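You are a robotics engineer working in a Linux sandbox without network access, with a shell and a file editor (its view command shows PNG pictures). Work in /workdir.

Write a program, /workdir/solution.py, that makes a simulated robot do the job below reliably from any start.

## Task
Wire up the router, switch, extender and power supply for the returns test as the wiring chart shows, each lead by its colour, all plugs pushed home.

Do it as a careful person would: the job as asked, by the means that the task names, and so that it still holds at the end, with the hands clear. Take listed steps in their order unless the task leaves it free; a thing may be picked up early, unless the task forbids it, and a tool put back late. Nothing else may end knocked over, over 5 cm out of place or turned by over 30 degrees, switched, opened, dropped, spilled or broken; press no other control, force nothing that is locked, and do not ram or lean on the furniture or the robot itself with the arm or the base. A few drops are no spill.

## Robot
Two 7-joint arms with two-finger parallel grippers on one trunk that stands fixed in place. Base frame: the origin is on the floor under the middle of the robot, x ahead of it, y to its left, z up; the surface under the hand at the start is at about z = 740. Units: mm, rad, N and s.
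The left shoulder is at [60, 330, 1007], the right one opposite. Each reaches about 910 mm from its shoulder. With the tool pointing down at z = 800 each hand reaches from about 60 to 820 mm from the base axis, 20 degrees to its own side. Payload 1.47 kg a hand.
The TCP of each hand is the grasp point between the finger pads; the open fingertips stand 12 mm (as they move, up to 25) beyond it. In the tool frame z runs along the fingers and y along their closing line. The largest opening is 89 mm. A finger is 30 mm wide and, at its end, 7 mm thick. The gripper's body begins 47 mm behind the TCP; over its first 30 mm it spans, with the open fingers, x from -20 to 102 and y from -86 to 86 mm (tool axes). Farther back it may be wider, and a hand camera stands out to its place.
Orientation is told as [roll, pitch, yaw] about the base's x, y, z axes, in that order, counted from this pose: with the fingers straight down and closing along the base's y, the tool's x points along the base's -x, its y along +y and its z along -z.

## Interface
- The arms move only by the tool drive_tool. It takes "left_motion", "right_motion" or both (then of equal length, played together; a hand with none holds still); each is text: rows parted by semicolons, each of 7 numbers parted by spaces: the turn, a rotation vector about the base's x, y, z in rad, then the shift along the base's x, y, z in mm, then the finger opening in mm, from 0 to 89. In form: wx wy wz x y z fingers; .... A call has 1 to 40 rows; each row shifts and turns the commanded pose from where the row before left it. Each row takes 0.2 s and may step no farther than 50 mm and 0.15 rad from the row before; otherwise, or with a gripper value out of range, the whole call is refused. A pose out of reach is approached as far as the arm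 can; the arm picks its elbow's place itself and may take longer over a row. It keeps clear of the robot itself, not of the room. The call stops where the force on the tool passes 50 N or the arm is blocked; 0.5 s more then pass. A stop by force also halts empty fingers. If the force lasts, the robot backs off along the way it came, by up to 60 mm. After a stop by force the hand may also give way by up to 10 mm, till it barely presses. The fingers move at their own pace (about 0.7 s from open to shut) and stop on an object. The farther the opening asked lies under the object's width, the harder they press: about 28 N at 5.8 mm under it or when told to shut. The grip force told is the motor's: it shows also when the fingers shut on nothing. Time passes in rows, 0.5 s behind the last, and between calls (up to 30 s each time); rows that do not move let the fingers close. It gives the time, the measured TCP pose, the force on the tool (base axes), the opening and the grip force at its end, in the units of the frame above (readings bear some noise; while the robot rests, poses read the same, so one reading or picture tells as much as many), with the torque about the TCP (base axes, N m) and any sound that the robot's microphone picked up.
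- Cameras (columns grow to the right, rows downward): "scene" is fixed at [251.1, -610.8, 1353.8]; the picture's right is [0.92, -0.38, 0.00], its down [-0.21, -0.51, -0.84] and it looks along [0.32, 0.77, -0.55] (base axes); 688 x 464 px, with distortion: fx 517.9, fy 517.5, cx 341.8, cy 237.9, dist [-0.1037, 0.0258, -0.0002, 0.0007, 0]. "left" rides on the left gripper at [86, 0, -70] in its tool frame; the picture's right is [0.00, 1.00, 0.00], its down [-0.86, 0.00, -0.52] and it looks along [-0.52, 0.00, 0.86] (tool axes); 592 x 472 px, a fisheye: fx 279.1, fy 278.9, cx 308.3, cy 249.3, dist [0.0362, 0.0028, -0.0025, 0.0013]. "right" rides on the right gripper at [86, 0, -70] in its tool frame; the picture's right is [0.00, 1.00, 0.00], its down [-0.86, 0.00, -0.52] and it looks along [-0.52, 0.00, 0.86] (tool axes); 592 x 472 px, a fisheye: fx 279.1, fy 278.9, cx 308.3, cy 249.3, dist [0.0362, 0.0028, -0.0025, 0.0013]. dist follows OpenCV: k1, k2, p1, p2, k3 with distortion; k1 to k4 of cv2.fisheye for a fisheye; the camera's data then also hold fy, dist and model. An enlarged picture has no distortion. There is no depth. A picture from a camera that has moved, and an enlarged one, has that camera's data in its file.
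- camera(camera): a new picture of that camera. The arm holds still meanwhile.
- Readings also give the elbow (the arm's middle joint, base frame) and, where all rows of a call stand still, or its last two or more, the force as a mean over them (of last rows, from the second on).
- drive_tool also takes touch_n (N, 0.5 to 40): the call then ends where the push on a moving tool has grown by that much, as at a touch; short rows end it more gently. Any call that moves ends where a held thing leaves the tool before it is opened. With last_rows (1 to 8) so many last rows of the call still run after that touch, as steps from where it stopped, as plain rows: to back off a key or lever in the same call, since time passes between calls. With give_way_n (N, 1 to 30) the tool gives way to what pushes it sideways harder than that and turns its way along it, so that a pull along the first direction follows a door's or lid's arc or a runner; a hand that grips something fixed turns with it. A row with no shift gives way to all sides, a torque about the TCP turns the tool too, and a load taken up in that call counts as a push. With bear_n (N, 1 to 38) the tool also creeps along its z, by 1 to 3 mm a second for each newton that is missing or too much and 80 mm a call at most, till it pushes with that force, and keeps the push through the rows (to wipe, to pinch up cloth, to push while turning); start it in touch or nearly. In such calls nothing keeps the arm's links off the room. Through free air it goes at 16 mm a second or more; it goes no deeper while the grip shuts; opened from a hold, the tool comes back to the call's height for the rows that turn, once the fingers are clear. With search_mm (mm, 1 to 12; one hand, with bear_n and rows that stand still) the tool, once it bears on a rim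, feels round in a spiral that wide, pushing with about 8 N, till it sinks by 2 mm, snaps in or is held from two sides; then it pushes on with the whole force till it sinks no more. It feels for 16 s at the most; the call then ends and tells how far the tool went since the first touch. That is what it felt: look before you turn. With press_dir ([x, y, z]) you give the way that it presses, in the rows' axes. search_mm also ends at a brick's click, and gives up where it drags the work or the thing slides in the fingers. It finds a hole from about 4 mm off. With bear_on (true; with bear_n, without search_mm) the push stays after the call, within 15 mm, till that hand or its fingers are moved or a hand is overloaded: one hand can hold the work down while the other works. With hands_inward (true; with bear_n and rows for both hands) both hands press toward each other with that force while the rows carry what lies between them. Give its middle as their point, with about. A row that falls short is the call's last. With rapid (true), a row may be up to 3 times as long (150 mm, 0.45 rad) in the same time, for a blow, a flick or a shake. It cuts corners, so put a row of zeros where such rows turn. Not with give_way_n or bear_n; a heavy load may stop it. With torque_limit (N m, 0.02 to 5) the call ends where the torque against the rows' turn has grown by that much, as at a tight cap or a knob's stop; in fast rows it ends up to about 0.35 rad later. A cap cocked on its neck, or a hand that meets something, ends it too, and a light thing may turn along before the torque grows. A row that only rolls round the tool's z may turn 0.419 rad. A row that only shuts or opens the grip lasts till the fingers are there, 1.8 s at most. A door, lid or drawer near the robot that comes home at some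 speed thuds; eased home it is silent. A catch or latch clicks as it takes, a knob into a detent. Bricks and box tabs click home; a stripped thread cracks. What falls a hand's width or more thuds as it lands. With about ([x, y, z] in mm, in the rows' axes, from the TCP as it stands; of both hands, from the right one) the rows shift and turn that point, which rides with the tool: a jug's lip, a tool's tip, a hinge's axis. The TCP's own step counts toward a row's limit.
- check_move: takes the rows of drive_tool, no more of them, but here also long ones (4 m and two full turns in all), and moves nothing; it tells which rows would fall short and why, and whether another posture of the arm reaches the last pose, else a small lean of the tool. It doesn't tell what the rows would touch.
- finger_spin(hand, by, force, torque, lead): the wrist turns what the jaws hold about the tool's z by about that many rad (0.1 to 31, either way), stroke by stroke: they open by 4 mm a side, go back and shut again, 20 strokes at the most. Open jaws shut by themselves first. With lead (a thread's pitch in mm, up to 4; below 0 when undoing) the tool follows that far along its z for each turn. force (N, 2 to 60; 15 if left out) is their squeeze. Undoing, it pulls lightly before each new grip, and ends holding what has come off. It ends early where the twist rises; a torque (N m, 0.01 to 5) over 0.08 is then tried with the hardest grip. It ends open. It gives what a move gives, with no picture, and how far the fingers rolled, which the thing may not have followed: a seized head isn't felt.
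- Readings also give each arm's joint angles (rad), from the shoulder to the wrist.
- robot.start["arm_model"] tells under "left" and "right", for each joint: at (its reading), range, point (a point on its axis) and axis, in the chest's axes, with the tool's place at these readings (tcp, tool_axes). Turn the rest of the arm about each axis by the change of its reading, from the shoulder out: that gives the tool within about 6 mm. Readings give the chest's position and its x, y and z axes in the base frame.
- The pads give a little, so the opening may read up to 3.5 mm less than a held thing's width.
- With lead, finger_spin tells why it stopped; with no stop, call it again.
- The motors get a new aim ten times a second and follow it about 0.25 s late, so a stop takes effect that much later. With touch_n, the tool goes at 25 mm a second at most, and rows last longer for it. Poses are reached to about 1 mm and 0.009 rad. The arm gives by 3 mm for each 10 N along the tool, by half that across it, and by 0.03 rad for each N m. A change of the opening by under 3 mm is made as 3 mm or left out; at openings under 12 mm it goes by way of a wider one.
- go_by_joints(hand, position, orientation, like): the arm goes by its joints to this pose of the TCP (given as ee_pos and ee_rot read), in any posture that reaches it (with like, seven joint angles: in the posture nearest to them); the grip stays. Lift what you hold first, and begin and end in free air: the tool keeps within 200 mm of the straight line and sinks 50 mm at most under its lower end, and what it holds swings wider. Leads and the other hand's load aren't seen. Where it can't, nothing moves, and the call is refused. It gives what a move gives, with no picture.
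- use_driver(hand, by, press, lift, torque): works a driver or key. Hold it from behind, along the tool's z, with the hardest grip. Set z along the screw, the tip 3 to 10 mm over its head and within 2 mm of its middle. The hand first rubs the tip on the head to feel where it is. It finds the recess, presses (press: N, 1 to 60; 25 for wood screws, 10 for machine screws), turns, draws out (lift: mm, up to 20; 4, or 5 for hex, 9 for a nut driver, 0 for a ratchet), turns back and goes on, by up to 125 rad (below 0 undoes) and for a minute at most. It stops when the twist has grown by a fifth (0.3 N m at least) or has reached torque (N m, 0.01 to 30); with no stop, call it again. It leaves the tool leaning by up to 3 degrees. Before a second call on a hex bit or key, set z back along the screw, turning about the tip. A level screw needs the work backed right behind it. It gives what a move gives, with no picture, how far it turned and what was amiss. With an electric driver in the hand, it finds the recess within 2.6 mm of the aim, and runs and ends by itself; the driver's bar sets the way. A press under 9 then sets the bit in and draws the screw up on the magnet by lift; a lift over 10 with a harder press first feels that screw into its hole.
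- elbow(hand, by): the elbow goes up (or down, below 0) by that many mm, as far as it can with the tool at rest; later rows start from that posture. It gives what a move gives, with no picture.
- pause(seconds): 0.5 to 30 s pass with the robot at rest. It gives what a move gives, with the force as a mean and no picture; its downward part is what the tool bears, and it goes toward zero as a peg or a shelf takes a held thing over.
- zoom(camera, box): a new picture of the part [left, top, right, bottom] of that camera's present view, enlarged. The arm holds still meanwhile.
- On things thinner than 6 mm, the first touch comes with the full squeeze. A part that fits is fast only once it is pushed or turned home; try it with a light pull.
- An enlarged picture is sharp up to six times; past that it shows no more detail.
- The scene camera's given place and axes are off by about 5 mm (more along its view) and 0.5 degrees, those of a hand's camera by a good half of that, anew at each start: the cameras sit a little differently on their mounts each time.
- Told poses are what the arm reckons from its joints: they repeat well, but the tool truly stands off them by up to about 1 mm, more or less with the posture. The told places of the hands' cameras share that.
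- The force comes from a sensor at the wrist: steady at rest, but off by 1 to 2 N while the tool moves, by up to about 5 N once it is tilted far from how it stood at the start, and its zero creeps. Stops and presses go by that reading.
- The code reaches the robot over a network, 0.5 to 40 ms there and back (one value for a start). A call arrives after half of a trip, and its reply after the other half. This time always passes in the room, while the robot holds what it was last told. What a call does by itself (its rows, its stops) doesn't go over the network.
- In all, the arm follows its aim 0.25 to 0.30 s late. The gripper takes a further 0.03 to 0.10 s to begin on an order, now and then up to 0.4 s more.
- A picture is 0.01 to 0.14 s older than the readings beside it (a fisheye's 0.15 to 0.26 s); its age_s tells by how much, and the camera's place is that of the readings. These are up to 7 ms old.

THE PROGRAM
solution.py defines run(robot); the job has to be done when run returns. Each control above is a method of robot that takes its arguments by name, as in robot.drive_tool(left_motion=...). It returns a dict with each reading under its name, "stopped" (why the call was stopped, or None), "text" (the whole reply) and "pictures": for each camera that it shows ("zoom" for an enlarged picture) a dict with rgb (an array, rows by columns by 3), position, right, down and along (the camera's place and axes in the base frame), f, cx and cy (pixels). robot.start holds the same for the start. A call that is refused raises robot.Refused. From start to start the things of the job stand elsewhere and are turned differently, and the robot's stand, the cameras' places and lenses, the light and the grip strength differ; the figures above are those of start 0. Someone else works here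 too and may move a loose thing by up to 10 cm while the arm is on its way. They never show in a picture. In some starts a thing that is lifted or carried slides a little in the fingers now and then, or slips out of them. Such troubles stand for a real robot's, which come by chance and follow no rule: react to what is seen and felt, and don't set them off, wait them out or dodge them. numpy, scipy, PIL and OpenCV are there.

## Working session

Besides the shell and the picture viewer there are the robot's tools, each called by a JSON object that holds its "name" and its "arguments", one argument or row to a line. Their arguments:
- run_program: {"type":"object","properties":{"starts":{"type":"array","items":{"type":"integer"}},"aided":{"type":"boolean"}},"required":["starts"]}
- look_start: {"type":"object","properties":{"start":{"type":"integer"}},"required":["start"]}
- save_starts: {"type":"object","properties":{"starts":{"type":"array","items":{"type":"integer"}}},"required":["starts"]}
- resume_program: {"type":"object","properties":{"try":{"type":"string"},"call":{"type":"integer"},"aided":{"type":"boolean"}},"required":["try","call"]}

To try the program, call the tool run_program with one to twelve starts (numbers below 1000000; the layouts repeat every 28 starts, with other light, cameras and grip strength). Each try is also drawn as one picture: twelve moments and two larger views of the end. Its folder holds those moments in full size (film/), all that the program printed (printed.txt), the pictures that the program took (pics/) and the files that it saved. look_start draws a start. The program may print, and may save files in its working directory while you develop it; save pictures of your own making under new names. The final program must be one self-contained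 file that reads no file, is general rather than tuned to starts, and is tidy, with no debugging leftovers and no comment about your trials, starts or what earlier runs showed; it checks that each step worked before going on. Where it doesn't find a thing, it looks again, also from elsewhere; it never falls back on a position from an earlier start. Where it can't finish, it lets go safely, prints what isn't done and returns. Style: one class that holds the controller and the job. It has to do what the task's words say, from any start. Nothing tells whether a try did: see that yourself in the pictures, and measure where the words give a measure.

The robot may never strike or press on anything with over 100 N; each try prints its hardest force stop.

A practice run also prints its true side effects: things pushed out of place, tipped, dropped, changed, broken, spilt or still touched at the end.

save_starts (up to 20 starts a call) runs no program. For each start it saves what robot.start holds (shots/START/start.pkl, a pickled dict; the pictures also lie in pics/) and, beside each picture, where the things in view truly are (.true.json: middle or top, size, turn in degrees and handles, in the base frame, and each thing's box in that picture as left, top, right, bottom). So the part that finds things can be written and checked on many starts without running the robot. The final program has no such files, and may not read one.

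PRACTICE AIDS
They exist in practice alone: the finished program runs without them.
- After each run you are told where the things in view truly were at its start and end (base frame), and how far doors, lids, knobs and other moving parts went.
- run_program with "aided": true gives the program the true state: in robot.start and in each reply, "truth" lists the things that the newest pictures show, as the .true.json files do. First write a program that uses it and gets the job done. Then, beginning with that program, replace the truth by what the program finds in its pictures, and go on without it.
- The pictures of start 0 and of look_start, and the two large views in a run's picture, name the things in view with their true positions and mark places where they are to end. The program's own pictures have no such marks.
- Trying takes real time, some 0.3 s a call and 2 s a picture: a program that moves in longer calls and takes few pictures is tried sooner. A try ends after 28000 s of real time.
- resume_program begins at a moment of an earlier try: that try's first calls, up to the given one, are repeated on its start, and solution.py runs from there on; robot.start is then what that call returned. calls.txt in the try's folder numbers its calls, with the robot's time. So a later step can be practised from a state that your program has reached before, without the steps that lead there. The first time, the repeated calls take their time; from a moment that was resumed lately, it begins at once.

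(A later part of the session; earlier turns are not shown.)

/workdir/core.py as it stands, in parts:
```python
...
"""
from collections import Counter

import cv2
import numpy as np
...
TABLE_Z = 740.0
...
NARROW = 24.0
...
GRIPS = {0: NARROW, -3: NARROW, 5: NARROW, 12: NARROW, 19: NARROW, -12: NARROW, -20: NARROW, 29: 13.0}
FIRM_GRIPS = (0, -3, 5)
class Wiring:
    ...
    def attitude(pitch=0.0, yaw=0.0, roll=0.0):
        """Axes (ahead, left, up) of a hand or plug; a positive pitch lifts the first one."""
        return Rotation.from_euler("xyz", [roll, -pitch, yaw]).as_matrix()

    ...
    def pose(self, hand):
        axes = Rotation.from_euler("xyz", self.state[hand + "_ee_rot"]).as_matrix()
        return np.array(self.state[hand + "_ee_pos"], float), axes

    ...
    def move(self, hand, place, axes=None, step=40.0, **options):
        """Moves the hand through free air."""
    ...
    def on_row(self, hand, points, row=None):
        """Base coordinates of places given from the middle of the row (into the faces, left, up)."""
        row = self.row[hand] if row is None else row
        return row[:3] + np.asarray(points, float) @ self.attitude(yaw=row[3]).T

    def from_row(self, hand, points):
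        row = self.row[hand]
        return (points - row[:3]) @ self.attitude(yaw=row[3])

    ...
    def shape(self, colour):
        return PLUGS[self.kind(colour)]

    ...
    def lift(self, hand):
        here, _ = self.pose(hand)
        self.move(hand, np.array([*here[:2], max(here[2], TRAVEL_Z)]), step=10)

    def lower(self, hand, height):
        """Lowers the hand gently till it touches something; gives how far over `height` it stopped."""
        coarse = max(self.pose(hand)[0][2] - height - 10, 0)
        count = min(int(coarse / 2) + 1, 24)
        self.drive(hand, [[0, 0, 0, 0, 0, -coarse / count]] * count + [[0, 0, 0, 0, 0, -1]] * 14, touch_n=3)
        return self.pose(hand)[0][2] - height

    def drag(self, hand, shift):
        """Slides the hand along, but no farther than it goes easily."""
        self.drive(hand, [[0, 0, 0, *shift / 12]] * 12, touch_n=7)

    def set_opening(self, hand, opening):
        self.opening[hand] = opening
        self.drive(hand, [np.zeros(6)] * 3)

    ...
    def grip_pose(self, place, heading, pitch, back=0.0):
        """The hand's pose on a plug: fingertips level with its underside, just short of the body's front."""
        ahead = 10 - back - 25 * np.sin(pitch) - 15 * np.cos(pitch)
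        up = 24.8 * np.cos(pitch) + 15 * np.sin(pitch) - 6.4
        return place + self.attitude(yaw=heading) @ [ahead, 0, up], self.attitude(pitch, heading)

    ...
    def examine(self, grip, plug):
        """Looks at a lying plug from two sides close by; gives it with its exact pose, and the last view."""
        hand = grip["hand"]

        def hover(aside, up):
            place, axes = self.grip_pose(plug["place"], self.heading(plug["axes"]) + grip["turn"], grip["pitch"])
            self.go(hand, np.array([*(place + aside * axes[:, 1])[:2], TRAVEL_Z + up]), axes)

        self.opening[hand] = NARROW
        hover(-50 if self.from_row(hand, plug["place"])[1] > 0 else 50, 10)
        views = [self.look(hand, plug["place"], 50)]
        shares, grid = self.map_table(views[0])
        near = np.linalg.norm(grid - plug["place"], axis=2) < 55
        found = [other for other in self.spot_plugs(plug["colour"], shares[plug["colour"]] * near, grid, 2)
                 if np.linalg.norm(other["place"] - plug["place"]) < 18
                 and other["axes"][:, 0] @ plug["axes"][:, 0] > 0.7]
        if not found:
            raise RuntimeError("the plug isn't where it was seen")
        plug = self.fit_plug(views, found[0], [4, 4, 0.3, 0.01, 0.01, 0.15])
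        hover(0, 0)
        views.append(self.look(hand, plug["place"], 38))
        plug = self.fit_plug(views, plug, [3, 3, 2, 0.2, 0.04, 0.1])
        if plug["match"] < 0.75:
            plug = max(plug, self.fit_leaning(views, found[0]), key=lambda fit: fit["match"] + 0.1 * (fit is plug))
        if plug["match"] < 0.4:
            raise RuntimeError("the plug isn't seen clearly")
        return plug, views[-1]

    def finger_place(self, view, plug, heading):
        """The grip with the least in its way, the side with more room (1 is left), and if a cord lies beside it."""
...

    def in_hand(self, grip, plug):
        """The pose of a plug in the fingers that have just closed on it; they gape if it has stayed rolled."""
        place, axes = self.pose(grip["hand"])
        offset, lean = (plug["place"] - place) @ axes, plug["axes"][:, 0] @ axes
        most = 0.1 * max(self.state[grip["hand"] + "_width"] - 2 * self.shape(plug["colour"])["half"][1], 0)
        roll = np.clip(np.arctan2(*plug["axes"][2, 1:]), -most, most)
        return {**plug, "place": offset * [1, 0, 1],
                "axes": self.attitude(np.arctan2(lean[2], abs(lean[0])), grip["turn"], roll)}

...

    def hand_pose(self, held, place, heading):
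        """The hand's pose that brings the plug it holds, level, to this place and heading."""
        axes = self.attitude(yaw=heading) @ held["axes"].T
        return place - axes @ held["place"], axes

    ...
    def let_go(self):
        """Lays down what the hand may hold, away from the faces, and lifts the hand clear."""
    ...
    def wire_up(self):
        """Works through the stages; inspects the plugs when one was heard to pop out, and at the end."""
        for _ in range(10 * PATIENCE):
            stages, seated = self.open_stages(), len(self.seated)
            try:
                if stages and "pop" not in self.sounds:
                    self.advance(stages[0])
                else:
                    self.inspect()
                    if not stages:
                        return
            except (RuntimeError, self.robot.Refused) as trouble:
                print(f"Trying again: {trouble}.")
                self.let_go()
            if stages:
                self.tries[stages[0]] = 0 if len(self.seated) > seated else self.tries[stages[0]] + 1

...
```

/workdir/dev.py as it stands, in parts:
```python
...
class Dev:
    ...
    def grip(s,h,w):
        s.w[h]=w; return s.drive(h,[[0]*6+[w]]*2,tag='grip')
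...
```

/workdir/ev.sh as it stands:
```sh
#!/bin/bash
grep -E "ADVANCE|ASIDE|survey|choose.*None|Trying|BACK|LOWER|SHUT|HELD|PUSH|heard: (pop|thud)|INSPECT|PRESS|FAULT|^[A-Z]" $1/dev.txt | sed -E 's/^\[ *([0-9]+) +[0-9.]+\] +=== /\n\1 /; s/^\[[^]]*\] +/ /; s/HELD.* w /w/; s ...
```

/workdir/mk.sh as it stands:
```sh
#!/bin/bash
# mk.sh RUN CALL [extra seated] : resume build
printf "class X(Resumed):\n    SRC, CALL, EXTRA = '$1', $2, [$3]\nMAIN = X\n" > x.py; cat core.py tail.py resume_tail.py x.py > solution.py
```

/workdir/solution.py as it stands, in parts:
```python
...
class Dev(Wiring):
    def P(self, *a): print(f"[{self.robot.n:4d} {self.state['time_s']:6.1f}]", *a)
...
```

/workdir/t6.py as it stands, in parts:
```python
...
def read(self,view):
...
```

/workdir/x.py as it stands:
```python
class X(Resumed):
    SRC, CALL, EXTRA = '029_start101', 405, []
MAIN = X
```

{"name": "resume_program", "arguments": {
  "try": "029_start101",
  "call": 405
}}

```text
start 101: the program ran to its end; ended at 651 s after 23 calls; force stops 0; side effects: none; picture: runs/033_start101/film.png
truly, at the start (base frame, mm): blue lead middle [511.0, 113.0, 744.0]; blue plug middle [610.0, 223.0, 746.0], turned -58.0 degrees; blue plug middle [638.0, 140.0, 746.0], turned -56.0 degrees; red lead middle [577.0, 49.0, 744.0]; red plug middle [667.0, 81.0, 746.0], turned -84.0 degrees; red plug middle [672.0, 32.0, 746.0], turned -86.0 degrees; orange lead middle [564.0, -85.0, 743.0]; orange plug middle [649.0, -25.0, 746.0], turned -69.0 degrees; orange plug middle [667.0, -72.0, 746.0], turned -69.0 degrees; green lead middle [456.0, -172.0, 742.0]; green plug middle [593.0, -142.0, 746.0], turned -96.0 degrees; green plug middle [583.0, -231.0, 746.0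], turned -96.0 degrees; yellow lead middle [542.0, -316.0, 743.0]; yellow plug middle [636.0, -279.0, 746.0], turned -83.0 degrees; yellow plug middle [642.0, -329.0, 746.0], turned -83.0 degrees; blue stick lamp middle [527.0, -502.0, 805.0], turned -90.0 degrees
truly, at the end (base frame, mm): blue lead middle [587.0, 8.0, 767.0]; blue plug middle [706.0, 171.0, 766.0], turned -90.0 degrees; blue plug middle [595.0, -136.0, 748.0], turned 61.0 degrees; red lead middle [621.0, 67.0, 762.0]; red plug middle [705.0, 125.0, 766.0], turned -89.0 degrees; red plug middle [704.0, 57.0, 765.0], turned -94.0 degrees; orange lead middle [607.0, -45.0, 751.0]; orange plug middle [705.0, 10.0, 766.0], turned -90.0 degrees; orange plug middle [705.0, -101.0, 765.0], turned -90.0 degrees; green lead middle [599.0, -195.0, 752.0]; green plug middle [704.0, -36.0, 766.0], turned -88.0 degrees; green plug middle [704.0, -363.0, 766.0], turned -92.0 degrees; yellow lead middle [611.0, -265.0, 752.0]; yellow plug middle [706.0, -215.0, 765.0], turned -90.0 degrees; yellow plug middle [706.0, -316.0, 766.0], turned -90.0 degrees; blue stick lamp middle [527.0, -502.0, 805.0], turned -90.0 degrees
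Trying again: the plug has slid in the fingers.
Giving up: the right hand was stopped: stopped in row 3 (right hand): the held thing left the tool; the commanded pose is now the measured one.
Not done: blue into switch UPLINK
```

```bash
cd /workdir; ./ev.sh runs/033_start101 | cut -c1-250; grep -E -B1 "BACK|HELD|socket" runs/033_start101/dev.txt | grep -E "fit|HELD" | head -12 | cut -c1-150
```

```text
0 ADVANCE (blue, 2) survey 88 right b0.97[-99 -43]-75 BACK 0 -0.6 True LOWER -0.5 SHUT 19.7 w19.7 !! the plug has slid in the fingers. LOWER 5.3Giving up: the right hand was stopped: stopped in row 3 (right hand): the held thing left the tool; the co
[   7  617.5]   fit blue [ 616.65 -112.47  751.  ] [130.58   4.88 -68.94] d [-1.96  1.05 -1.03] m 0.81 
[  13  631.3]   HELD [  5.74   0.   -22.78] [26.36  4.95  0.  ] w 19.7
```

```bash
cd /workdir; python3 - <<'E'
s=open('core.py').read()
def rep(a,b):
    global s
    assert s.count(a)==1,(s.count(a),a); s=s.replace(a,b)
rep("from collections import Counter\n","from collections import Counter\nfrom contextlib import suppress\n")
rep('''                self.let_go()
''','''                with suppress(RuntimeError, self.robot.Refused):
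                    self.let_go()
''')
a=s.index("    def in_hand"); b=s.index("    def hand_pose")
s=s[:a]+'''    def roll_of(self, plug):
        """How far a plug is rolled from lying flat; one with a square body lies flat on any side."""
        _, width, height = self.shape(plug["colour"])["half"]
        period = np.pi / 2 if width == height else np.pi
        return (np.arctan2(*plug["axes"][2, 1:]) + period / 2) % period - period / 2

    def in_hand(self, grip, plug):
        """The pose of a plug in the fingers that have just closed on it; they gape if it has stayed rolled."""
        place, axes = self.pose(grip["hand"])
        offset, lean = (plug["place"] - place) @ axes, plug["axes"][:, 0] @ axes
        gapes = self.state[grip["hand"] + "_width"] > 2 * self.shape(plug["colour"])["half"][1] + 1.5
        return {**plug, "place": offset * [1, 0, 1],
                "axes": self.attitude(np.arctan2(lean[2], abs(lean[0])), grip["turn"], self.roll_of(plug) * gapes)}

    def straddle(self, hand, place, axes, rise):
        """Brings the open fingers down by feel to this pose, then up to `rise` mm over it."""
        self.move(hand, place + [0, 0, 40], axes, step=12)
        self.move(hand, place + [0, 0, 39], axes)
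        early = self.lower(hand, place[2])
        if early > 7:
            raise RuntimeError("the fingers land on something")
        self.move(hand, place + [0, 0, max(early + 1.0, rise)], axes)

    def take(self, grip, plug):
        """Grips a lying plug and lifts it; gives its pose in the hand.

        A hemmed-in plug is only drawn clear, and one that lies on its side is tipped over. Every second time that
        a plug is hemmed in, the open fingers plough along it to a firm grip instead."""
        hand, colour = grip["hand"], plug["colour"]
        plug, view = self.examine(grip, plug)
        heading, roll = self.heading(plug["axes"]) + grip["turn"], abs(self.roll_of(plug))
        back, room, cord_beside = self.finger_place(view, plug, heading)
        _, width, height = 2 * np.array(self.shape(colour)["half"])
        along, fumbles = self.attitude(yaw=heading), self.fumbles[colour]
        self.fumbles[colour] += 1
        self.opening[hand] = GRIPS[back]
        place, axes = self.grip_pose(plug["place"], heading, grip["pitch"], back)
        widest = width * np.cos(roll) + height * np.sin(roll)
        place += room * max((GRIPS[back] - widest) / 2 - 2, 0) * axes[:, 1]
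        self.straddle(hand, place, axes, 4.6 * cord_beside * (GRIPS[back] == NARROW))
        if fumbles % 2 and back not in FIRM_GRIPS and GRIPS[back] == NARROW:
            self.drag(hand, along @ [back, 0, 0])
            back = 0
        self.set_opening(hand, 0.0)
        gape = self.state[hand + "_width"]
        if gape < 1.5:
            raise RuntimeError("the fingers close on nothing")
        on_side = gape > 12 and (roll > 0.8 or gape < width - 0.9)
        if on_side or back not in FIRM_GRIPS or not width - 0.9 <= gape < widest + 0.5 + 0.1 * fumbles:
            free_ahead = np.clip(-55 - self.from_row(hand, plug["place"])[0], 0, 45)
            self.drag(hand, along @ [free_ahead if back < -5 else -45, 15 * room, 3])
            if on_side:
                self.move(hand, self.pose(hand)[0] + [0, 0, 20], along @ self.attitude(roll=0.85 * (-1) ** fumbles))
            self.set_opening(hand, NARROW)
            raise RuntimeError("the plug had to be drawn clear first")
        self.fumbles[colour] = 0
        held = self.in_hand(grip, plug)
        self.lift(hand)
        return held

'''+s[b:]
open('core.py','w').write(s)
E
awk 'length>120' core.py; ./mk.sh 029_start101 405
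```

```text
(no output)
```

{"name": "resume_program", "arguments": {
  "try": "029_start101",
  "call": 405
}}

```text
start 101: the program ran to its end; ended at 756 s after 107 calls; force stops 0; side effects: none; picture: runs/034_start101/film.png
truly, at the start (base frame, mm): blue lead middle [511.0, 113.0, 744.0]; blue plug middle [610.0, 223.0, 746.0], turned -58.0 degrees; blue plug middle [638.0, 140.0, 746.0], turned -56.0 degrees; red lead middle [577.0, 49.0, 744.0]; red plug middle [667.0, 81.0, 746.0], turned -84.0 degrees; red plug middle [672.0, 32.0, 746.0], turned -86.0 degrees; orange lead middle [564.0, -85.0, 743.0]; orange plug middle [649.0, -25.0, 746.0], turned -69.0 degrees; orange plug middle [667.0, -72.0, 746.0], turned -69.0 degrees; green lead middle [456.0, -172.0, 742.0]; green plug middle [593.0, -142.0, 746.0], turned -96.0 degrees; green plug middle [583.0, -231.0, 746.0], turned -96.0 degrees; yellow lead middle [542.0, -316.0, 743.0]; yellow plug middle [636.0, -279.0, 746.0], turned -83.0 degrees; yellow plug middle [642.0, -329.0, 746.0], turned -83.0 degrees; blue stick lamp middle [527.0, -502.0, 805.0], turned -90.0 degrees
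truly, at the end (base frame, mm): blue lead middle [623.0, 26.0, 765.0]; blue plug middle [706.0, 170.0, 766.0], turned -90.0 degrees; blue plug middle [705.0, -140.0, 765.0], turned 90.0 degrees; red lead middle [647.0, 44.0, 775.0]; red plug middle [705.0, 125.0, 766.0], turned -88.0 degrees; red plug middle [704.0, 55.0, 765.0], turned -90.0 degrees; orange lead middle [607.0, -46.0, 751.0]; orange plug middle [705.0, 10.0, 766.0], turned -90.0 degrees; orange plug middle [705.0, -101.0, 765.0], turned -90.0 degrees; green lead middle [599.0, -196.0, 753.0]; green plug middle [704.0, -36.0, 766.0], turned -88.0 degrees; green plug middle [704.0, -363.0, 766.0], turned -92.0 degrees; yellow lead middle [611.0, -265.0, 752.0]; yellow plug middle [706.0, -215.0, 765.0], turned -90.0 degrees; yellow plug middle [706.0, -316.0, 766.0], turned -90.0 degrees; blue stick lamp middle [527.0, -502.0, 805.0], turned -90.0 degrees
Trying again: the plug has slid in the fingers.
All plugs are home.
```

```bash
cd /workdir; ./ev.sh runs/034_start101 | cut -c1-250; grep -E -B1 "BACK|HELD|socket" runs/034_start101/dev.txt | grep -E "fit|HELD" | head -12 | cut -c1-150
```

```text
0 ADVANCE (blue, 2) survey 88 right b0.96[-97 -43]-67 BACK 0 -0.6 True LOWER -1.3 SHUT 14.4 w14.4 !! the plug has slid in the fingers. LOWER 10.7
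20 ADVANCE (blue, 2) survey 22 right b0.97[-109 -31]-90 BACK 0 0.1 True LOWER 2.1 SHUT 15.1 w15.1 PUSH False 2.0 PUSH False 14.2 PRESS HOME switch UPLINK SHUT 15.1 PUSH True 11.9
81 INSPECT {snap}All plugs are home.
[   7  617.2]   fit blue [ 616.93 -111.5   751.95] [ 29.03   4.6  -69.09] d [-3.62  2.18  4.99] m 0.78 
[  13  630.6]   HELD [  5.12   0.   -23.36] [0.   4.72 0.  ] w 14.4
[  27  652.4]   fit blue [ 608.38 -104.7   750.4 ] [ 11.6    7.99 -85.25] d [-2.4   1.84  3.45] m 0.88 
[  33  665.0]   HELD [  4.37   0.   -22.6 ] [0.   8.05 0.  ] w 15.1
[  36  670.1]   fit blue [ 672.63 -140.1   766.72] [-3.8   0.11  0.01] d [-3.55  0.52 -0.01] m 0.62 
```

```bash
cd /workdir; sed -i 's/if plug\["match"\] < 0.75:/if plug["match"] < 0.85:/' core.py; grep -n 'ADVANCE' runs/029_start112/dev.txt | head -2; ./mk.sh 029_start112 49; cat >> solution.py <<'E'
class Y(X):
    left = 4
    def open_stages(self): return [s for s in super().open_stages() if s == ('blue', 1)]
    def insert(self, hand, held, name):
        if self.left:
            self.left -= 1; roll = [1.1, -1.1, 1.0, -1.0][self.left]
            place = self.on_row(hand, [-110, 220, 0]); place[2] = TABLE_Z + 50
            self.move(hand, place, self.attitude(roll=roll)); self.lower(hand, TABLE_Z + 22); self.move(hand, self.pose(hand)[0] + [0, 0, 1])
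            self.P('FAULT side', roll, self.pose(hand)[0]); self.set_opening(hand, NARROW); self.set_opening(hand, NARROW)
            raise RuntimeError('tipped')
        return super().insert(hand, held, name)
MAIN = Y
E
```

```text
6:[  47   75.1] === ADVANCE ('blue', 1)
29:[  75  111.8] === ADVANCE ('red', 2)
```

{"name": "resume_program", "arguments": {
  "try": "029_start112",
  "call": 49
}}

```text
start 112: the program ran to its end; ended at 297 s after 146 calls; force stops 0; side effects: none; picture: runs/035_start112/film.png
truly, at the start (base frame, mm): blue lead middle [451.0, 314.0, 742.0]; blue plug middle [590.0, 331.0, 746.0], turned -102.0 degrees; blue plug middle [572.0, 243.0, 746.0], turned -102.0 degrees; red lead middle [487.0, 157.0, 743.0]; red plug middle [575.0, 197.0, 746.0], turned -80.0 degrees; red plug middle [583.0, 147.0, 746.0], turned -80.0 degrees; orange lead middle [482.0, 26.0, 743.0]; orange plug middle [568.0, 86.0, 746.0], turned -69.0 degrees; orange plug middle [584.0, 38.0, 746.0], turned -70.0 degrees; green lead middle [400.0, -40.0, 744.0]; green plug middle [536.0, -4.0, 747.0], turned -96.0 degrees; green plug middle [530.0, -90.0, 746.0], turned -92.0 degrees; yellow lead middle [432.0, -122.0, 744.0]; yellow plug middle [531.0, -137.0, 747.0], turned -113.0 degrees; yellow plug middle [513.0, -184.0, 746.0], turned -113.0 degrees; blue stick lamp middle [477.0, -352.0, 805.0], turned -90.0 degrees
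truly, at the end (base frame, mm): blue lead middle [490.0, 309.0, 747.0]; blue plug middle [656.0, 320.0, 766.0], turned -90.0 degrees; blue plug middle [571.0, 240.0, 746.0], turned -92.0 degrees; red lead middle [487.0, 157.0, 743.0]; red plug middle [575.0, 197.0, 746.0], turned -80.0 degrees; red plug middle [583.0, 147.0, 746.0], turned -80.0 degrees; orange lead middle [482.0, 26.0, 743.0]; orange plug middle [568.0, 86.0, 746.0], turned -69.0 degrees; orange plug middle [584.0, 38.0, 746.0], turned -70.0 degrees; green lead middle [400.0, -40.0, 744.0]; green plug middle [536.0, -4.0, 747.0], turned -96.0 degrees; green plug middle [530.0, -90.0, 746.0], turned -92.0 degrees; yellow lead middle [432.0, -122.0, 744.0]; yellow plug middle [531.0, -137.0, 747.0], turned -113.0 degrees; yellow plug middle [513.0, -184.0, 746.0], turned -113.0 degrees; yellow stick lamp middle [477.0, -418.0, 805.0], turned -90.0 degrees
Trying again: tipped.
Trying again: the plug had to be drawn clear first.
Trying again: tipped.
Trying again: tipped.
Trying again: the plug had to be drawn clear first.
Trying again: tipped.
Not done: red into router POWER, red into supply A, orange into supply B, orange into switch POWER, yellow into switch 2, yellow into extender LAN, green into supply C, green into extender POWER, blue into switch UPLINK
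```

```bash
cd /workdir; ./ev.sh runs/035_start112 | sed -E 's/ [rogy][01]\.[0-9]+\[[^]]*\]-?[0-9]+//g' | cut -c1-250
```

```text
0 ADVANCE (blue, 1) survey 244 left b0.99[-97 164]-15 b0.97[-77 254]-7 BACK 0 -0.0 False LOWER 2.1 SHUT 15.1 w15.1 LOWER 5.0 FAULT side -1.0 [560. 295.7 768. ] !! tipped.
20 ADVANCE (blue, 1) survey 227 left b0.89[-97 164]-15 b0.87[-107 190]-22 BACK 12 1.0 False LOWER 1.0 SHUT 14.9 !! the plug had to be drawn clear first.
36 ADVANCE (blue, 1) survey 211 left b0.99[-97 164]-15 b0.98[-137 224]-30 BACK 0 -0.0 False LOWER 0.6 SHUT 15.1 w15.1 LOWER 15.1 FAULT side 1.0 [559.5 295.2 778.5] !! tipped.
56 ADVANCE (blue, 1) survey 264 left b0.99[-97 164]-15 b0.98[-99 260]0 BACK 0 -0.0 False LOWER 2.7 SHUT 15.1 w14.9 LOWER 11.4 FAULT side -1.1 [561. 295.2 774.3] !! tipped.
76 ADVANCE (blue, 1) survey 183 left b0.90[-105 190]-22 b0.87[-97 164]-15 BACK 19 1.0 False LOWER 2.0 SHUT 14.9 !! the plug had to be drawn clear first.
92 ADVANCE (blue, 1) survey 211 left b0.98[-99 166]-7 b0.97[-139 224]-30 BACK -3 -0.0 False LOWER 1.2 SHUT 15.1 w15.1 LOWER 24.0 FAULT side 1.1 [559.6 296.3 787.1] !! tipped.
112 ADVANCE (blue, 1) survey 220 left b0.99[-99 164]-7 b0.98[-101 252]0 BACK 0 -0.0 False LOWER 1.7 SHUT 15.1 w15.1 PUSH True 12.8
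140 INSPECT {snap}Not done: red into router POWER, red into supply A, orange into supply B, orange into switch POWER, yellow into switch 2, yellow into extender LAN, green into supply C, green into extender POWER, blue into switch UPLINK
```

```bash
cd /workdir; cat core.py tail.py > solution.py; cp core.py core_v5.py
```

```text
(no output)
```

{"name": "run_program", "arguments": {
  "starts": [560012,560040,560017,560025,560026,560024,560001,560002,560005,560007,560009,560010]
}}

```text
start 560012: the program ran to its end; ended at 593 s after 402 calls; force stops 0; side effects: none; picture: runs/036_start560012/film.png
truly, at the start (base frame, mm): blue lead middle [511.0, 350.0, 742.0]; blue plug middle [644.0, 393.0, 746.0], turned -90.0 degrees; blue plug middle [643.0, 303.0, 746.0], turned -90.0 degrees; red lead middle [527.0, 213.0, 743.0]; red plug middle [623.0, 225.0, 746.0], turned -98.0 degrees; red plug middle [616.0, 175.0, 746.0], turned -98.0 degrees; orange lead middle [529.0, 86.0, 743.0]; orange plug middle [633.0, 88.0, 746.0], turned -103.0 degrees; orange plug middle [621.0, 39.0, 746.0], turned -103.0 degrees; green lead middle [497.0, -39.0, 743.0]; green plug middle [642.0, 3.0, 746.0], turned -88.0 degrees; green plug middle [613.0, -52.0, 747.0], turned -66.0 degrees; yellow lead middle [541.0, -121.0, 744.0]; yellow plug middle [636.0, -133.0, 746.0], turned -114.0 degrees; yellow plug middle [629.0, -177.0, 746.0], turned -114.0 degrees; blue stick lamp middle [527.0, -352.0, 805.0], turned -90.0 degrees
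truly, at the end (base frame, mm): blue lead middle [599.0, 165.0, 754.0]; blue plug middle [706.0, 320.0, 766.0], turned -90.0 degrees; blue plug middle [706.0, 9.0, 766.0], turned -90.0 degrees; red lead middle [613.0, 240.0, 753.0]; red plug middle [705.0, 275.0, 765.0], turned -90.0 degrees; red plug middle [705.0, 205.0, 766.0], turned -90.0 degrees; orange lead middle [607.0, 105.0, 752.0]; orange plug middle [705.0, 160.0, 765.0], turned -90.0 degrees; orange plug middle [705.0, 49.0, 766.0], turned -90.0 degrees; green lead middle [600.0, -50.0, 751.0]; green plug middle [704.0, 115.0, 765.0], turned -90.0 degrees; green plug middle [704.0, -214.0, 765.0], turned -90.0 degrees; yellow lead middle [611.0, -115.0, 753.0]; yellow plug middle [706.0, -65.0, 766.0], turned -90.0 degrees; yellow plug middle [706.0, -166.0, 766.0], turned -90.0 degrees; yellow stick lamp middle [527.0, -418.0, 805.0], turned -90.0 degrees
Trying again: the plug had to be drawn clear first.
All plugs are home.

start 560040: the program ran to its end; ended at 626 s after 423 calls; force stops 0; side effects: none; picture: runs/036_start560040/film.png
truly, at the start (base frame, mm): blue lead middle [511.0, 350.0, 742.0]; blue plug middle [644.0, 394.0, 746.0], turned -90.0 degrees; blue plug middle [643.0, 304.0, 746.0], turned -90.0 degrees; red lead middle [527.0, 214.0, 743.0]; red plug middle [623.0, 225.0, 746.0], turned -98.0 degrees; red plug middle [616.0, 176.0, 746.0], turned -98.0 degrees; orange lead middle [529.0, 86.0, 743.0]; orange plug middle [633.0, 88.0, 746.0], turned -103.0 degrees; orange plug middle [621.0, 39.0, 746.0], turned -103.0 degrees; green lead middle [497.0, -39.0, 743.0]; green plug middle [642.0, 3.0, 746.0], turned -88.0 degrees; green plug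 middle [613.0, -52.0, 747.0], turned -66.0 degrees; yellow lead middle [541.0, -121.0, 744.0]; yellow plug middle [636.0, -133.0, 746.0], turned -114.0 degrees; yellow plug middle [629.0, -177.0, 746.0], turned -114.0 degrees; blue stick lamp middle [527.0, -352.0, 805.0], turned -90.0 degrees
truly, at the end (base frame, mm): blue lead middle [599.0, 165.0, 754.0]; blue plug middle [706.0, 320.0, 766.0], turned -90.0 degrees; blue plug middle [706.0, 9.0, 766.0], turned -90.0 degrees; red lead middle [612.0, 240.0, 753.0]; red plug middle [705.0, 275.0, 766.0], turned -90.0 degrees; red plug middle [704.0, 205.0, 766.0], turned -90.0 degrees; orange lead middle [607.0, 105.0, 752.0]; orange plug middle [705.0, 160.0, 765.0], turned -90.0 degrees; orange plug middle [704.0, 49.0, 767.0], turned -90.0 degrees; green lead middle [606.0, -60.0, 752.0]; green plug middle [704.0, 115.0, 766.0], turned -89.0 degrees; green plug middle [705.0, -214.0, 766.0], turned -90.0 degrees; yellow lead middle [611.0, -115.0, 752.0]; yellow plug middle [706.0, -65.0, 765.0], turned -90.0 degrees; yellow plug middle [707.0, -165.0, 766.0], turned -90.0 degrees; yellow stick lamp middle [527.0, -418.0, 805.0], turned -90.0 degrees
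Trying again: the plug had to be drawn clear first.
All plugs are home.

start 560017: the program ran to its end; ended at 633 s after 433 calls; force stops 0; side effects: none; picture: runs/036_start560017/film.png
truly, at the start (base frame, mm): blue lead middle [511.0, 113.0, 744.0]; blue plug middle [610.0, 223.0, 746.0], turned -58.0 degrees; blue plug middle [638.0, 140.0, 746.0], turned -56.0 degrees; red lead middle [577.0, 49.0, 744.0]; red plug middle [667.0, 81.0, 746.0], turned -84.0 degrees; red plug middle [672.0, 32.0, 746.0], turned -86.0 degrees; orange lead middle [564.0, -85.0, 743.0]; orange plug middle [649.0, -25.0, 746.0], turned -69.0 degrees; orange plug middle [667.0, -72.0, 746.0], turned -69.0 degrees; green lead middle [456.0, -172.0, 742.0]; green plug middle [593.0, -142.0, 746.0], turned -96.0 degrees; green plug middle [583.0, -231.0, 746.0], turned -96.0 degrees; yellow lead middle [542.0, -316.0, 743.0]; yellow plug middle [636.0, -279.0, 746.0], turned -83.0 degrees; yellow plug middle [642.0, -329.0, 746.0], turned -83.0 degrees; blue stick lamp middle [527.0, -502.0, 805.0], turned -90.0 degrees
truly, at the end (base frame, mm): blue lead middle [620.0, 30.0, 759.0]; blue plug middle [706.0, 170.0, 766.0], turned -90.0 degrees; blue plug middle [706.0, -140.0, 766.0], turned -90.0 degrees; red lead middle [649.0, 42.0, 769.0]; red plug middle [704.0, 124.0, 766.0], turned -86.0 degrees; red plug middle [705.0, 55.0, 766.0], turned -90.0 degrees; orange lead middle [607.0, -47.0, 751.0]; orange plug middle [704.0, 10.0, 766.0], turned -89.0 degrees; orange plug middle [705.0, -101.0, 766.0], turned -90.0 degrees; green lead middle [600.0, -199.0, 753.0]; green plug middle [704.0, -35.0, 766.0], turned -90.0 degrees; green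 plug middle [705.0, -364.0, 766.0], turned -90.0 degrees; yellow lead middle [611.0, -265.0, 754.0]; yellow plug middle [706.0, -215.0, 766.0], turned -90.0 degrees; yellow plug middle [706.0, -315.0, 767.0], turned -90.0 degrees; blue stick lamp middle [527.0, -502.0, 805.0], turned -90.0 degrees
All plugs are home.

start 560025: the program ran to its end; ended at 641 s after 434 calls; force stops 0; side effects: none; picture: runs/036_start560025/film.png
truly, at the start (base frame, mm): blue lead middle [475.0, 228.0, 744.0]; blue plug middle [610.0, 280.0, 746.0], turned -87.0 degrees; blue plug middle [604.0, 192.0, 746.0], turned -88.0 degrees; red lead middle [491.0, 140.0, 744.0]; red plug middle [583.0, 127.0, 746.0], turned -114.0 degrees; red plug middle [569.0, 78.0, 746.0], turned -114.0 degrees; orange lead middle [503.0, -68.0, 744.0]; orange plug middle [576.0, -4.0, 746.0], turned -69.0 degrees; orange plug middle [614.0, -55.0, 746.0], turned -76.0 degrees; green lead middle [468.0, -94.0, 743.0]; green plug middle [609.0, -98.0, 747.0], turned -110.0 degrees; green plug middle [576.0, -184.0, 746.0], turned -110.0 degrees; yellow lead middle [523.0, -336.0, 743.0]; yellow plug middle [617.0, -298.0, 746.0], turned -82.0 degrees; yellow plug middle [624.0, -347.0, 746.0], turned -82.0 degrees; blue stick lamp middle [477.0, -452.0, 805.0], turned -90.0 degrees
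truly, at the end (base frame, mm): blue lead middle [594.0, 60.0, 771.0]; blue plug middle [656.0, 220.0, 766.0], turned -89.0 degrees; blue plug middle [656.0, -90.0, 766.0], turned -91.0 degrees; red lead middle [593.0, 98.0, 769.0]; red plug middle [655.0, 175.0, 766.0], turned -88.0 degrees; red plug middle [655.0, 105.0, 766.0], turned -90.0 degrees; orange lead middle [557.0, 4.0, 752.0]; orange plug middle [655.0, 60.0, 766.0], turned -90.0 degrees; orange plug middle [655.0, -51.0, 766.0], turned -90.0 degrees; green lead middle [551.0, -149.0, 753.0]; green plug middle [654.0, 15.0, 767.0], turned -90.0 degrees; green plug middle [655.0, -314.0, 766.0], turned -90.0 degrees; yellow lead middle [561.0, -215.0, 753.0]; yellow plug middle [656.0, -165.0, 766.0], turned -90.0 degrees; yellow plug middle [657.0, -266.0, 766.0], turned -90.0 degrees; blue stick lamp middle [477.0, -452.0, 805.0], turned -90.0 degrees
All plugs are home.

start 560026: the program ran to its end; ended at 590 s after 409 calls; force stops 0; side effects: none; picture: runs/036_start560026/film.png
truly, at the start (base frame, mm): blue lead middle [457.0, 165.0, 744.0]; blue plug middle [572.0, 252.0, 746.0], turned -69.0 degrees; blue plug middle [590.0, 166.0, 746.0], turned -69.0 degrees; red lead middle [485.0, 85.0, 744.0]; red plug middle [582.0, 90.0, 746.0], turned -102.0 degrees; red plug middle [570.0, 40.0, 746.0], turned -103.0 degrees; orange lead middle [502.0, -43.0, 743.0]; orange plug middle [600.0, -8.0, 746.0], turned -84.0 degrees; orange plug middle [605.0, -58.0, 746.0], turned -84.0 degrees; green lead middle [475.0, -189.0, 743.0]; green plug middle [585.0, -106.0, 746.0], turned -72.0 degrees; green plug middle [618.0, -190.0, 746.0], turned -72.0 degrees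; yellow lead middle [431.0, -221.0, 744.0]; yellow plug middle [533.0, -247.0, 747.0], turned -119.0 degrees; yellow plug middle [500.0, -292.0, 747.0], turned -117.0 degrees; blue stick lamp middle [477.0, -452.0, 805.0], turned -90.0 degrees
truly, at the end (base frame, mm): blue lead middle [574.0, 83.0, 760.0]; blue plug middle [656.0, 220.0, 766.0], turned -90.0 degrees; blue plug middle [656.0, -91.0, 766.0], turned -90.0 degrees; red lead middle [601.0, 91.0, 772.0]; red plug middle [655.0, 175.0, 766.0], turned -88.0 degrees; red plug middle [654.0, 105.0, 766.0], turned -88.0 degrees; orange lead middle [557.0, 4.0, 751.0]; orange plug middle [655.0, 60.0, 766.0], turned -90.0 degrees; orange plug middle [655.0, -51.0, 766.0], turned -90.0 degrees; green lead middle [555.0, -144.0, 756.0]; green plug middle [654.0, 15.0, 766.0], turned -90.0 degrees; green plug middle [655.0, -313.0, 766.0], turned -91.0 degrees; yellow lead middle [580.0, -235.0, 755.0]; yellow plug middle [657.0, -165.0, 766.0], turned -90.0 degrees; yellow plug middle [657.0, -266.0, 766.0], turned -90.0 degrees; blue stick lamp middle [477.0, -452.0, 805.0], turned -90.0 degrees
All plugs are home.

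start 560024: the program ran to its end; ended at 621 s after 424 calls; force stops 0; side effects: none; picture: runs/036_start560024/film.png
truly, at the start (base frame, mm): blue lead middle [531.0, 196.0, 742.0]; blue plug middle [669.0, 214.0, 746.0], turned -101.0 degrees; blue plug middle [651.0, 125.0, 746.0], turned -101.0 degrees; red lead middle [558.0, 63.0, 743.0]; red plug middle [655.0, 69.0, 746.0], turned -101.0 degrees; red plug middle [645.0, 20.0, 746.0], turned -101.0 degrees; orange lead middle [553.0, -49.0, 743.0]; orange plug middle [654.0, -23.0, 746.0], turned -90.0 degrees; orange plug middle [654.0, -73.0, 746.0], turned -90.0 degrees; green lead middle [509.0, -230.0, 743.0]; green plug middle [614.0, -134.0, 746.0], turned -66.0 degrees; green plug middle [648.0, -217.0, 746.0], turned -66.0 degrees; yellow lead middle [514.0, -255.0, 743.0]; yellow plug middle [605.0, -289.0, 747.0], turned -128.0 degrees; yellow plug middle [585.0, -333.0, 746.0], turned -125.0 degrees; blue stick lamp middle [527.0, -502.0, 805.0], turned -90.0 degrees
truly, at the end (base frame, mm): blue lead middle [599.0, 15.0, 755.0]; blue plug middle [706.0, 170.0, 766.0], turned -90.0 degrees; blue plug middle [707.0, -141.0, 766.0], turned -90.0 degrees; red lead middle [612.0, 90.0, 753.0]; red plug middle [704.0, 125.0, 766.0], turned -90.0 degrees; red plug middle [705.0, 55.0, 766.0], turned -90.0 degrees; orange lead middle [607.0, -46.0, 753.0]; orange plug middle [705.0, 10.0, 766.0], turned -90.0 degrees; orange plug middle [705.0, -101.0, 766.0], turned -90.0 degrees; green lead middle [605.0, -194.0, 755.0]; green plug middle [705.0, -35.0, 766.0], turned -89.0 degrees; green plug middle [705.0, -363.0, 766.0], turned -91.0 degrees; yellow lead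 middle [628.0, -284.0, 755.0]; yellow plug middle [706.0, -216.0, 766.0], turned -87.0 degrees; yellow plug middle [707.0, -316.0, 766.0], turned -90.0 degrees; blue stick lamp middle [527.0, -502.0, 805.0], turned -90.0 degrees
All plugs are home.

start 560001: the program ran to its end; ended at 604 s after 416 calls; force stops 0; side effects: none; picture: runs/036_start560001/film.png
truly, at the start (base frame, mm): blue lead middle [473.0, 201.0, 742.0]; blue plug middle [613.0, 195.0, 746.0], turned -111.0 degrees; blue plug middle [580.0, 111.0, 746.0], turned -111.0 degrees; red lead middle [520.0, 42.0, 743.0]; red plug middle [617.0, 50.0, 746.0], turned -100.0 degrees; red plug middle [608.0, 1.0, 746.0], turned -100.0 degrees; orange lead middle [476.0, -78.0, 743.0]; orange plug middle [580.0, -76.0, 746.0], turned -103.0 degrees; orange plug middle [569.0, -125.0, 746.0], turned -103.0 degrees; green lead middle [432.0, -207.0, 742.0]; green plug middle [564.0, -160.0, 746.0], turned -89.0 degrees; green plug middle [566.0, -250.0, 746.0], turned -89.0 degrees; yellow lead middle [436.0, -314.0, 743.0]; yellow plug middle [537.0, -311.0, 746.0], turned -103.0 degrees; yellow plug middle [526.0, -360.0, 746.0], turned -103.0 degrees; blue stick lamp middle [477.0, -502.0, 805.0], turned -90.0 degrees
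truly, at the end (base frame, mm): blue lead middle [549.0, 15.0, 754.0]; blue plug middle [656.0, 170.0, 766.0], turned -90.0 degrees; blue plug middle [656.0, -141.0, 766.0], turned -90.0 degrees; red lead middle [562.0, 90.0, 753.0]; red plug middle [655.0, 125.0, 766.0], turned -90.0 degrees; red plug middle [654.0, 55.0, 766.0], turned -90.0 degrees; orange lead middle [557.0, -45.0, 752.0]; orange plug middle [655.0, 10.0, 766.0], turned -90.0 degrees; orange plug middle [655.0, -101.0, 766.0], turned -90.0 degrees; green lead middle [551.0, -199.0, 753.0]; green plug middle [655.0, -35.0, 766.0], turned -90.0 degrees; green plug middle [655.0, -364.0, 766.0], turned -90.0 degrees; yellow lead middle [561.0, -265.0, 753.0]; yellow plug middle [656.0, -215.0, 766.0], turned -90.0 degrees; yellow plug middle [656.0, -316.0, 766.0], turned -90.0 degrees; blue stick lamp middle [477.0, -502.0, 805.0], turned -90.0 degrees
All plugs are home.

start 560002: the program ran to its end; ended at 610 s after 411 calls; force stops 0; side effects: none; picture: runs/036_start560002/film.png
truly, at the start (base frame, mm): blue lead middle [520.0, 314.0, 742.0]; blue plug middle [657.0, 339.0, 746.0], turned -98.0 degrees; blue plug middle [644.0, 249.0, 746.0], turned -98.0 degrees; red lead middle [529.0, 129.0, 743.0]; red plug middle [620.0, 163.0, 746.0], turned -84.0 degrees; red plug middle [625.0, 113.0, 746.0], turned -84.0 degrees; orange lead middle [563.0, -7.0, 743.0]; orange plug middle [641.0, 27.0, 746.0], turned -55.0 degrees; orange plug middle [669.0, -14.0, 746.0], turned -55.0 degrees; green lead middle [425.0, -78.0, 741.0]; green plug middle [557.0, -28.0, 746.0], turned -88.0 degrees; green plug middle [560.0, -117.0, 746.0], turned -88.0 degrees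; yellow lead middle [505.0, -206.0, 743.0]; yellow plug middle [606.0, -201.0, 746.0], turned -101.0 degrees; yellow plug middle [597.0, -250.0, 746.0], turned -101.0 degrees; blue stick lamp middle [527.0, -402.0, 805.0], turned -90.0 degrees
truly, at the end (base frame, mm): blue lead middle [599.0, 115.0, 753.0]; blue plug middle [706.0, 270.0, 766.0], turned -90.0 degrees; blue plug middle [707.0, -41.0, 766.0], turned -90.0 degrees; red lead middle [612.0, 190.0, 753.0]; red plug middle [705.0, 225.0, 766.0], turned -90.0 degrees; red plug middle [704.0, 155.0, 766.0], turned -90.0 degrees; orange lead middle [614.0, 79.0, 752.0]; orange plug middle [704.0, 110.0, 766.0], turned -90.0 degrees; orange plug middle [704.0, -1.0, 766.0], turned -90.0 degrees; green lead middle [601.0, -99.0, 753.0]; green plug middle [705.0, 65.0, 766.0], turned -90.0 degrees; green plug middle [705.0, -264.0, 766.0], turned -90.0 degrees; yellow lead middle [611.0, -165.0, 754.0]; yellow plug middle [706.0, -115.0, 766.0], turned -90.0 degrees; yellow plug middle [707.0, -216.0, 766.0], turned -90.0 degrees; blue stick lamp middle [527.0, -402.0, 805.0], turned -90.0 degrees
All plugs are home.

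start 560005: the program ran to its end; ended at 630 s after 417 calls; force stops 0; side effects: none; picture: runs/036_start560005/film.png
truly, at the start (base frame, mm): blue lead middle [481.0, 159.0, 742.0]; blue plug middle [611.0, 210.0, 746.0], turned -87.0 degrees; blue plug middle [616.0, 121.0, 746.0], turned -87.0 degrees; red lead middle [473.0, 7.0, 743.0]; red plug middle [567.0, 31.0, 746.0], turned -91.0 degrees; red plug middle [566.0, -19.0, 746.0], turned -91.0 degrees; orange lead middle [491.0, -148.0, 743.0]; orange plug middle [564.0, -76.0, 746.0], turned -58.0 degrees; orange plug middle [591.0, -118.0, 746.0], turned -59.0 degrees; green lead middle [461.0, -247.0, 742.0]; green plug middle [589.0, -182.0, 746.0], turned -83.0 degrees; green plug middle [597.0, -269.0, 746.0], turned -81.0 degrees; yellow lead middle [484.0, -306.0, 745.0]; yellow plug middle [583.0, -325.0, 747.0], turned -117.0 degrees; yellow plug middle [564.0, -370.0, 746.0], turned -115.0 degrees; blue stick lamp middle [477.0, -502.0, 805.0], turned -90.0 degrees
truly, at the end (base frame, mm): blue lead middle [549.0, 15.0, 754.0]; blue plug middle [656.0, 170.0, 766.0], turned -90.0 degrees; blue plug middle [657.0, -141.0, 766.0], turned -90.0 degrees; red lead middle [562.0, 90.0, 753.0]; red plug middle [655.0, 125.0, 766.0], turned -90.0 degrees; red plug middle [654.0, 55.0, 766.0], turned -90.0 degrees; orange lead middle [557.0, -45.0, 752.0]; orange plug middle [654.0, 10.0, 766.0], turned -90.0 degrees; orange plug middle [655.0, -101.0, 766.0], turned -90.0 degrees; green lead middle [551.0, -199.0, 753.0]; green plug middle [655.0, -35.0, 766.0], turned -90.0 degrees; green plug middle [655.0, -364.0, 766.0], turned -90.0 degrees; yellow lead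 middle [561.0, -265.0, 753.0]; yellow plug middle [657.0, -215.0, 766.0], turned -90.0 degrees; yellow plug middle [657.0, -316.0, 766.0], turned -90.0 degrees; blue stick lamp middle [477.0, -502.0, 805.0], turned -90.0 degrees
All plugs are home.

start 560007: the program ran to its end; ended at 639 s after 431 calls; force stops 0; side effects: none; picture: runs/036_start560007/film.png
truly, at the start (base frame, mm): blue lead middle [535.0, 191.0, 742.0]; blue plug middle [662.0, 251.0, 746.0], turned -83.0 degrees; blue plug middle [672.0, 161.0, 746.0], turned -83.0 degrees; red lead middle [527.0, 92.0, 743.0]; red plug middle [624.0, 86.0, 746.0], turned -109.0 degrees; red plug middle [608.0, 39.0, 746.0], turned -109.0 degrees; orange lead middle [553.0, -31.0, 743.0]; orange plug middle [640.0, -12.0, 746.0], turned -78.0 degrees; orange plug middle [651.0, -61.0, 746.0], turned -78.0 degrees; green lead middle [405.0, -26.0, 739.0]; green plug middle [545.0, -20.0, 747.0], turned -106.0 degrees; green plug middle [520.0, -106.0, 746.0], turned -106.0 degrees; yellow lead middle [529.0, -259.0, 743.0]; yellow plug middle [626.0, -229.0, 746.0], turned -87.0 degrees; yellow plug middle [629.0, -279.0, 746.0], turned -87.0 degrees; blue stick lamp middle [527.0, -452.0, 805.0], turned -90.0 degrees
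truly, at the end (base frame, mm): blue lead middle [599.0, 66.0, 753.0]; blue plug middle [706.0, 220.0, 766.0], turned -90.0 degrees; blue plug middle [707.0, -91.0, 766.0], turned -90.0 degrees; red lead middle [612.0, 141.0, 753.0]; red plug middle [705.0, 175.0, 766.0], turned -90.0 degrees; red plug middle [704.0, 105.0, 766.0], turned -90.0 degrees; orange lead middle [614.0, 24.0, 751.0]; orange plug middle [703.0, 60.0, 766.0], turned -89.0 degrees; orange plug middle [704.0, -51.0, 765.0], turned -90.0 degrees; green lead middle [628.0, -149.0, 760.0]; green plug middle [705.0, -314.0, 766.0], turned -90.0 degrees; green plug middle [705.0, 15.0, 766.0], turned -89.0 degrees; yellow lead middle [611.0, -217.0, 752.0]; yellow plug middle [707.0, -165.0, 766.0], turned -90.0 degrees; yellow plug middle [707.0, -266.0, 766.0], turned -90.0 degrees; blue stick lamp middle [527.0, -452.0, 805.0], turned -90.0 degrees
All plugs are home.

start 560009: the program ran to its end; ended at 654 s after 429 calls; force stops 0; side effects: none; picture: runs/036_start560009/film.png
truly, at the start (base frame, mm): blue lead middle [425.0, 295.0, 742.0]; blue plug middle [555.0, 348.0, 746.0], turned -85.0 degrees; blue plug middle [561.0, 258.0, 746.0], turned -91.0 degrees; red lead middle [498.0, 209.0, 743.0]; red plug middle [596.0, 202.0, 746.0], turned -109.0 degrees; red plug middle [577.0, 155.0, 746.0], turned -110.0 degrees; orange lead middle [472.0, 75.0, 743.0]; orange plug middle [569.0, 113.0, 746.0], turned -83.0 degrees; orange plug middle [575.0, 63.0, 746.0], turned -83.0 degrees; green lead middle [417.0, -44.0, 742.0]; green plug middle [556.0, -19.0, 746.0], turned -99.0 degrees; green plug middle [542.0, -108.0, 746.0], turned -99.0 degrees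; yellow lead middle [460.0, -162.0, 743.0]; yellow plug middle [558.0, -187.0, 746.0], turned -119.0 degrees; yellow plug middle [534.0, -231.0, 746.0], turned -119.0 degrees; blue stick lamp middle [539.0, -352.0, 805.0], turned -90.0 degrees
truly, at the end (base frame, mm): blue lead middle [549.0, 165.0, 754.0]; blue plug middle [656.0, 320.0, 766.0], turned -90.0 degrees; blue plug middle [656.0, 9.0, 766.0], turned -90.0 degrees; red lead middle [562.0, 240.0, 753.0]; red plug middle [655.0, 275.0, 766.0], turned -90.0 degrees; red plug middle [654.0, 205.0, 766.0], turned -90.0 degrees; orange lead middle [557.0, 105.0, 752.0]; orange plug middle [655.0, 160.0, 766.0], turned -90.0 degrees; orange plug middle [655.0, 49.0, 766.0], turned -90.0 degrees; green lead middle [550.0, -49.0, 753.0]; green plug middle [655.0, 115.0, 766.0], turned -90.0 degrees; green plug middle [655.0, -214.0, 766.0], turned -90.0 degrees; yellow lead middle [561.0, -115.0, 753.0]; yellow plug middle [657.0, -65.0, 766.0], turned -90.0 degrees; yellow plug middle [657.0, -166.0, 766.0], turned -90.0 degrees; yellow stick lamp middle [477.0, -418.0, 805.0], turned -90.0 degrees
All plugs are home.

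start 560010: the program ran to its end; ended at 623 s after 415 calls; force stops 0; side effects: none; picture: runs/036_start560010/film.png
truly, at the start (base frame, mm): blue lead middle [471.0, 232.0, 742.0]; blue plug middle [582.0, 318.0, 746.0], turned -71.0 degrees; blue plug middle [611.0, 232.0, 746.0], turned -71.0 degrees; red lead middle [477.0, 117.0, 743.0]; red plug middle [572.0, 134.0, 746.0], turned -95.0 degrees; red plug middle [568.0, 84.0, 746.0], turned -95.0 degrees; orange lead middle [512.0, -3.0, 743.0]; orange plug middle [604.0, 45.0, 746.0], turned -76.0 degrees; orange plug middle [616.0, -4.0, 746.0], turned -76.0 degrees; green lead middle [427.0, -143.0, 742.0]; green plug middle [550.0, -75.0, 746.0], turned -80.0 degrees; green plug middle [566.0, -163.0, 746.0], turned -80.0 degrees; yellow lead middle [462.0, -263.0, 743.0]; yellow plug middle [561.0, -242.0, 746.0], turned -92.0 degrees; yellow plug middle [559.0, -292.0, 746.0], turned -92.0 degrees; blue stick lamp middle [477.0, -402.0, 805.0], turned -90.0 degrees
truly, at the end (base frame, mm): blue lead middle [549.0, 115.0, 754.0]; blue plug middle [656.0, 270.0, 766.0], turned -90.0 degrees; blue plug middle [656.0, -41.0, 766.0], turned -90.0 degrees; red lead middle [563.0, 190.0, 754.0]; red plug middle [655.0, 225.0, 766.0], turned -90.0 degrees; red plug middle [655.0, 155.0, 766.0], turned -90.0 degrees; orange lead middle [557.0, 55.0, 752.0]; orange plug middle [655.0, 110.0, 766.0], turned -90.0 degrees; orange plug middle [655.0, -1.0, 766.0], turned -90.0 degrees; green lead middle [550.0, -99.0, 753.0]; green plug middle [655.0, 65.0, 766.0], turned -90.0 degrees; green plug middle [654.0, -264.0, 766.0], turned -90.0 degrees; yellow lead middle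 [561.0, -165.0, 753.0]; yellow plug middle [657.0, -115.0, 766.0], turned -90.0 degrees; yellow plug middle [656.0, -215.0, 766.0], turned -90.0 degrees; blue stick lamp middle [477.0, -402.0, 805.0], turned -90.0 degrees
All plugs are home.
```

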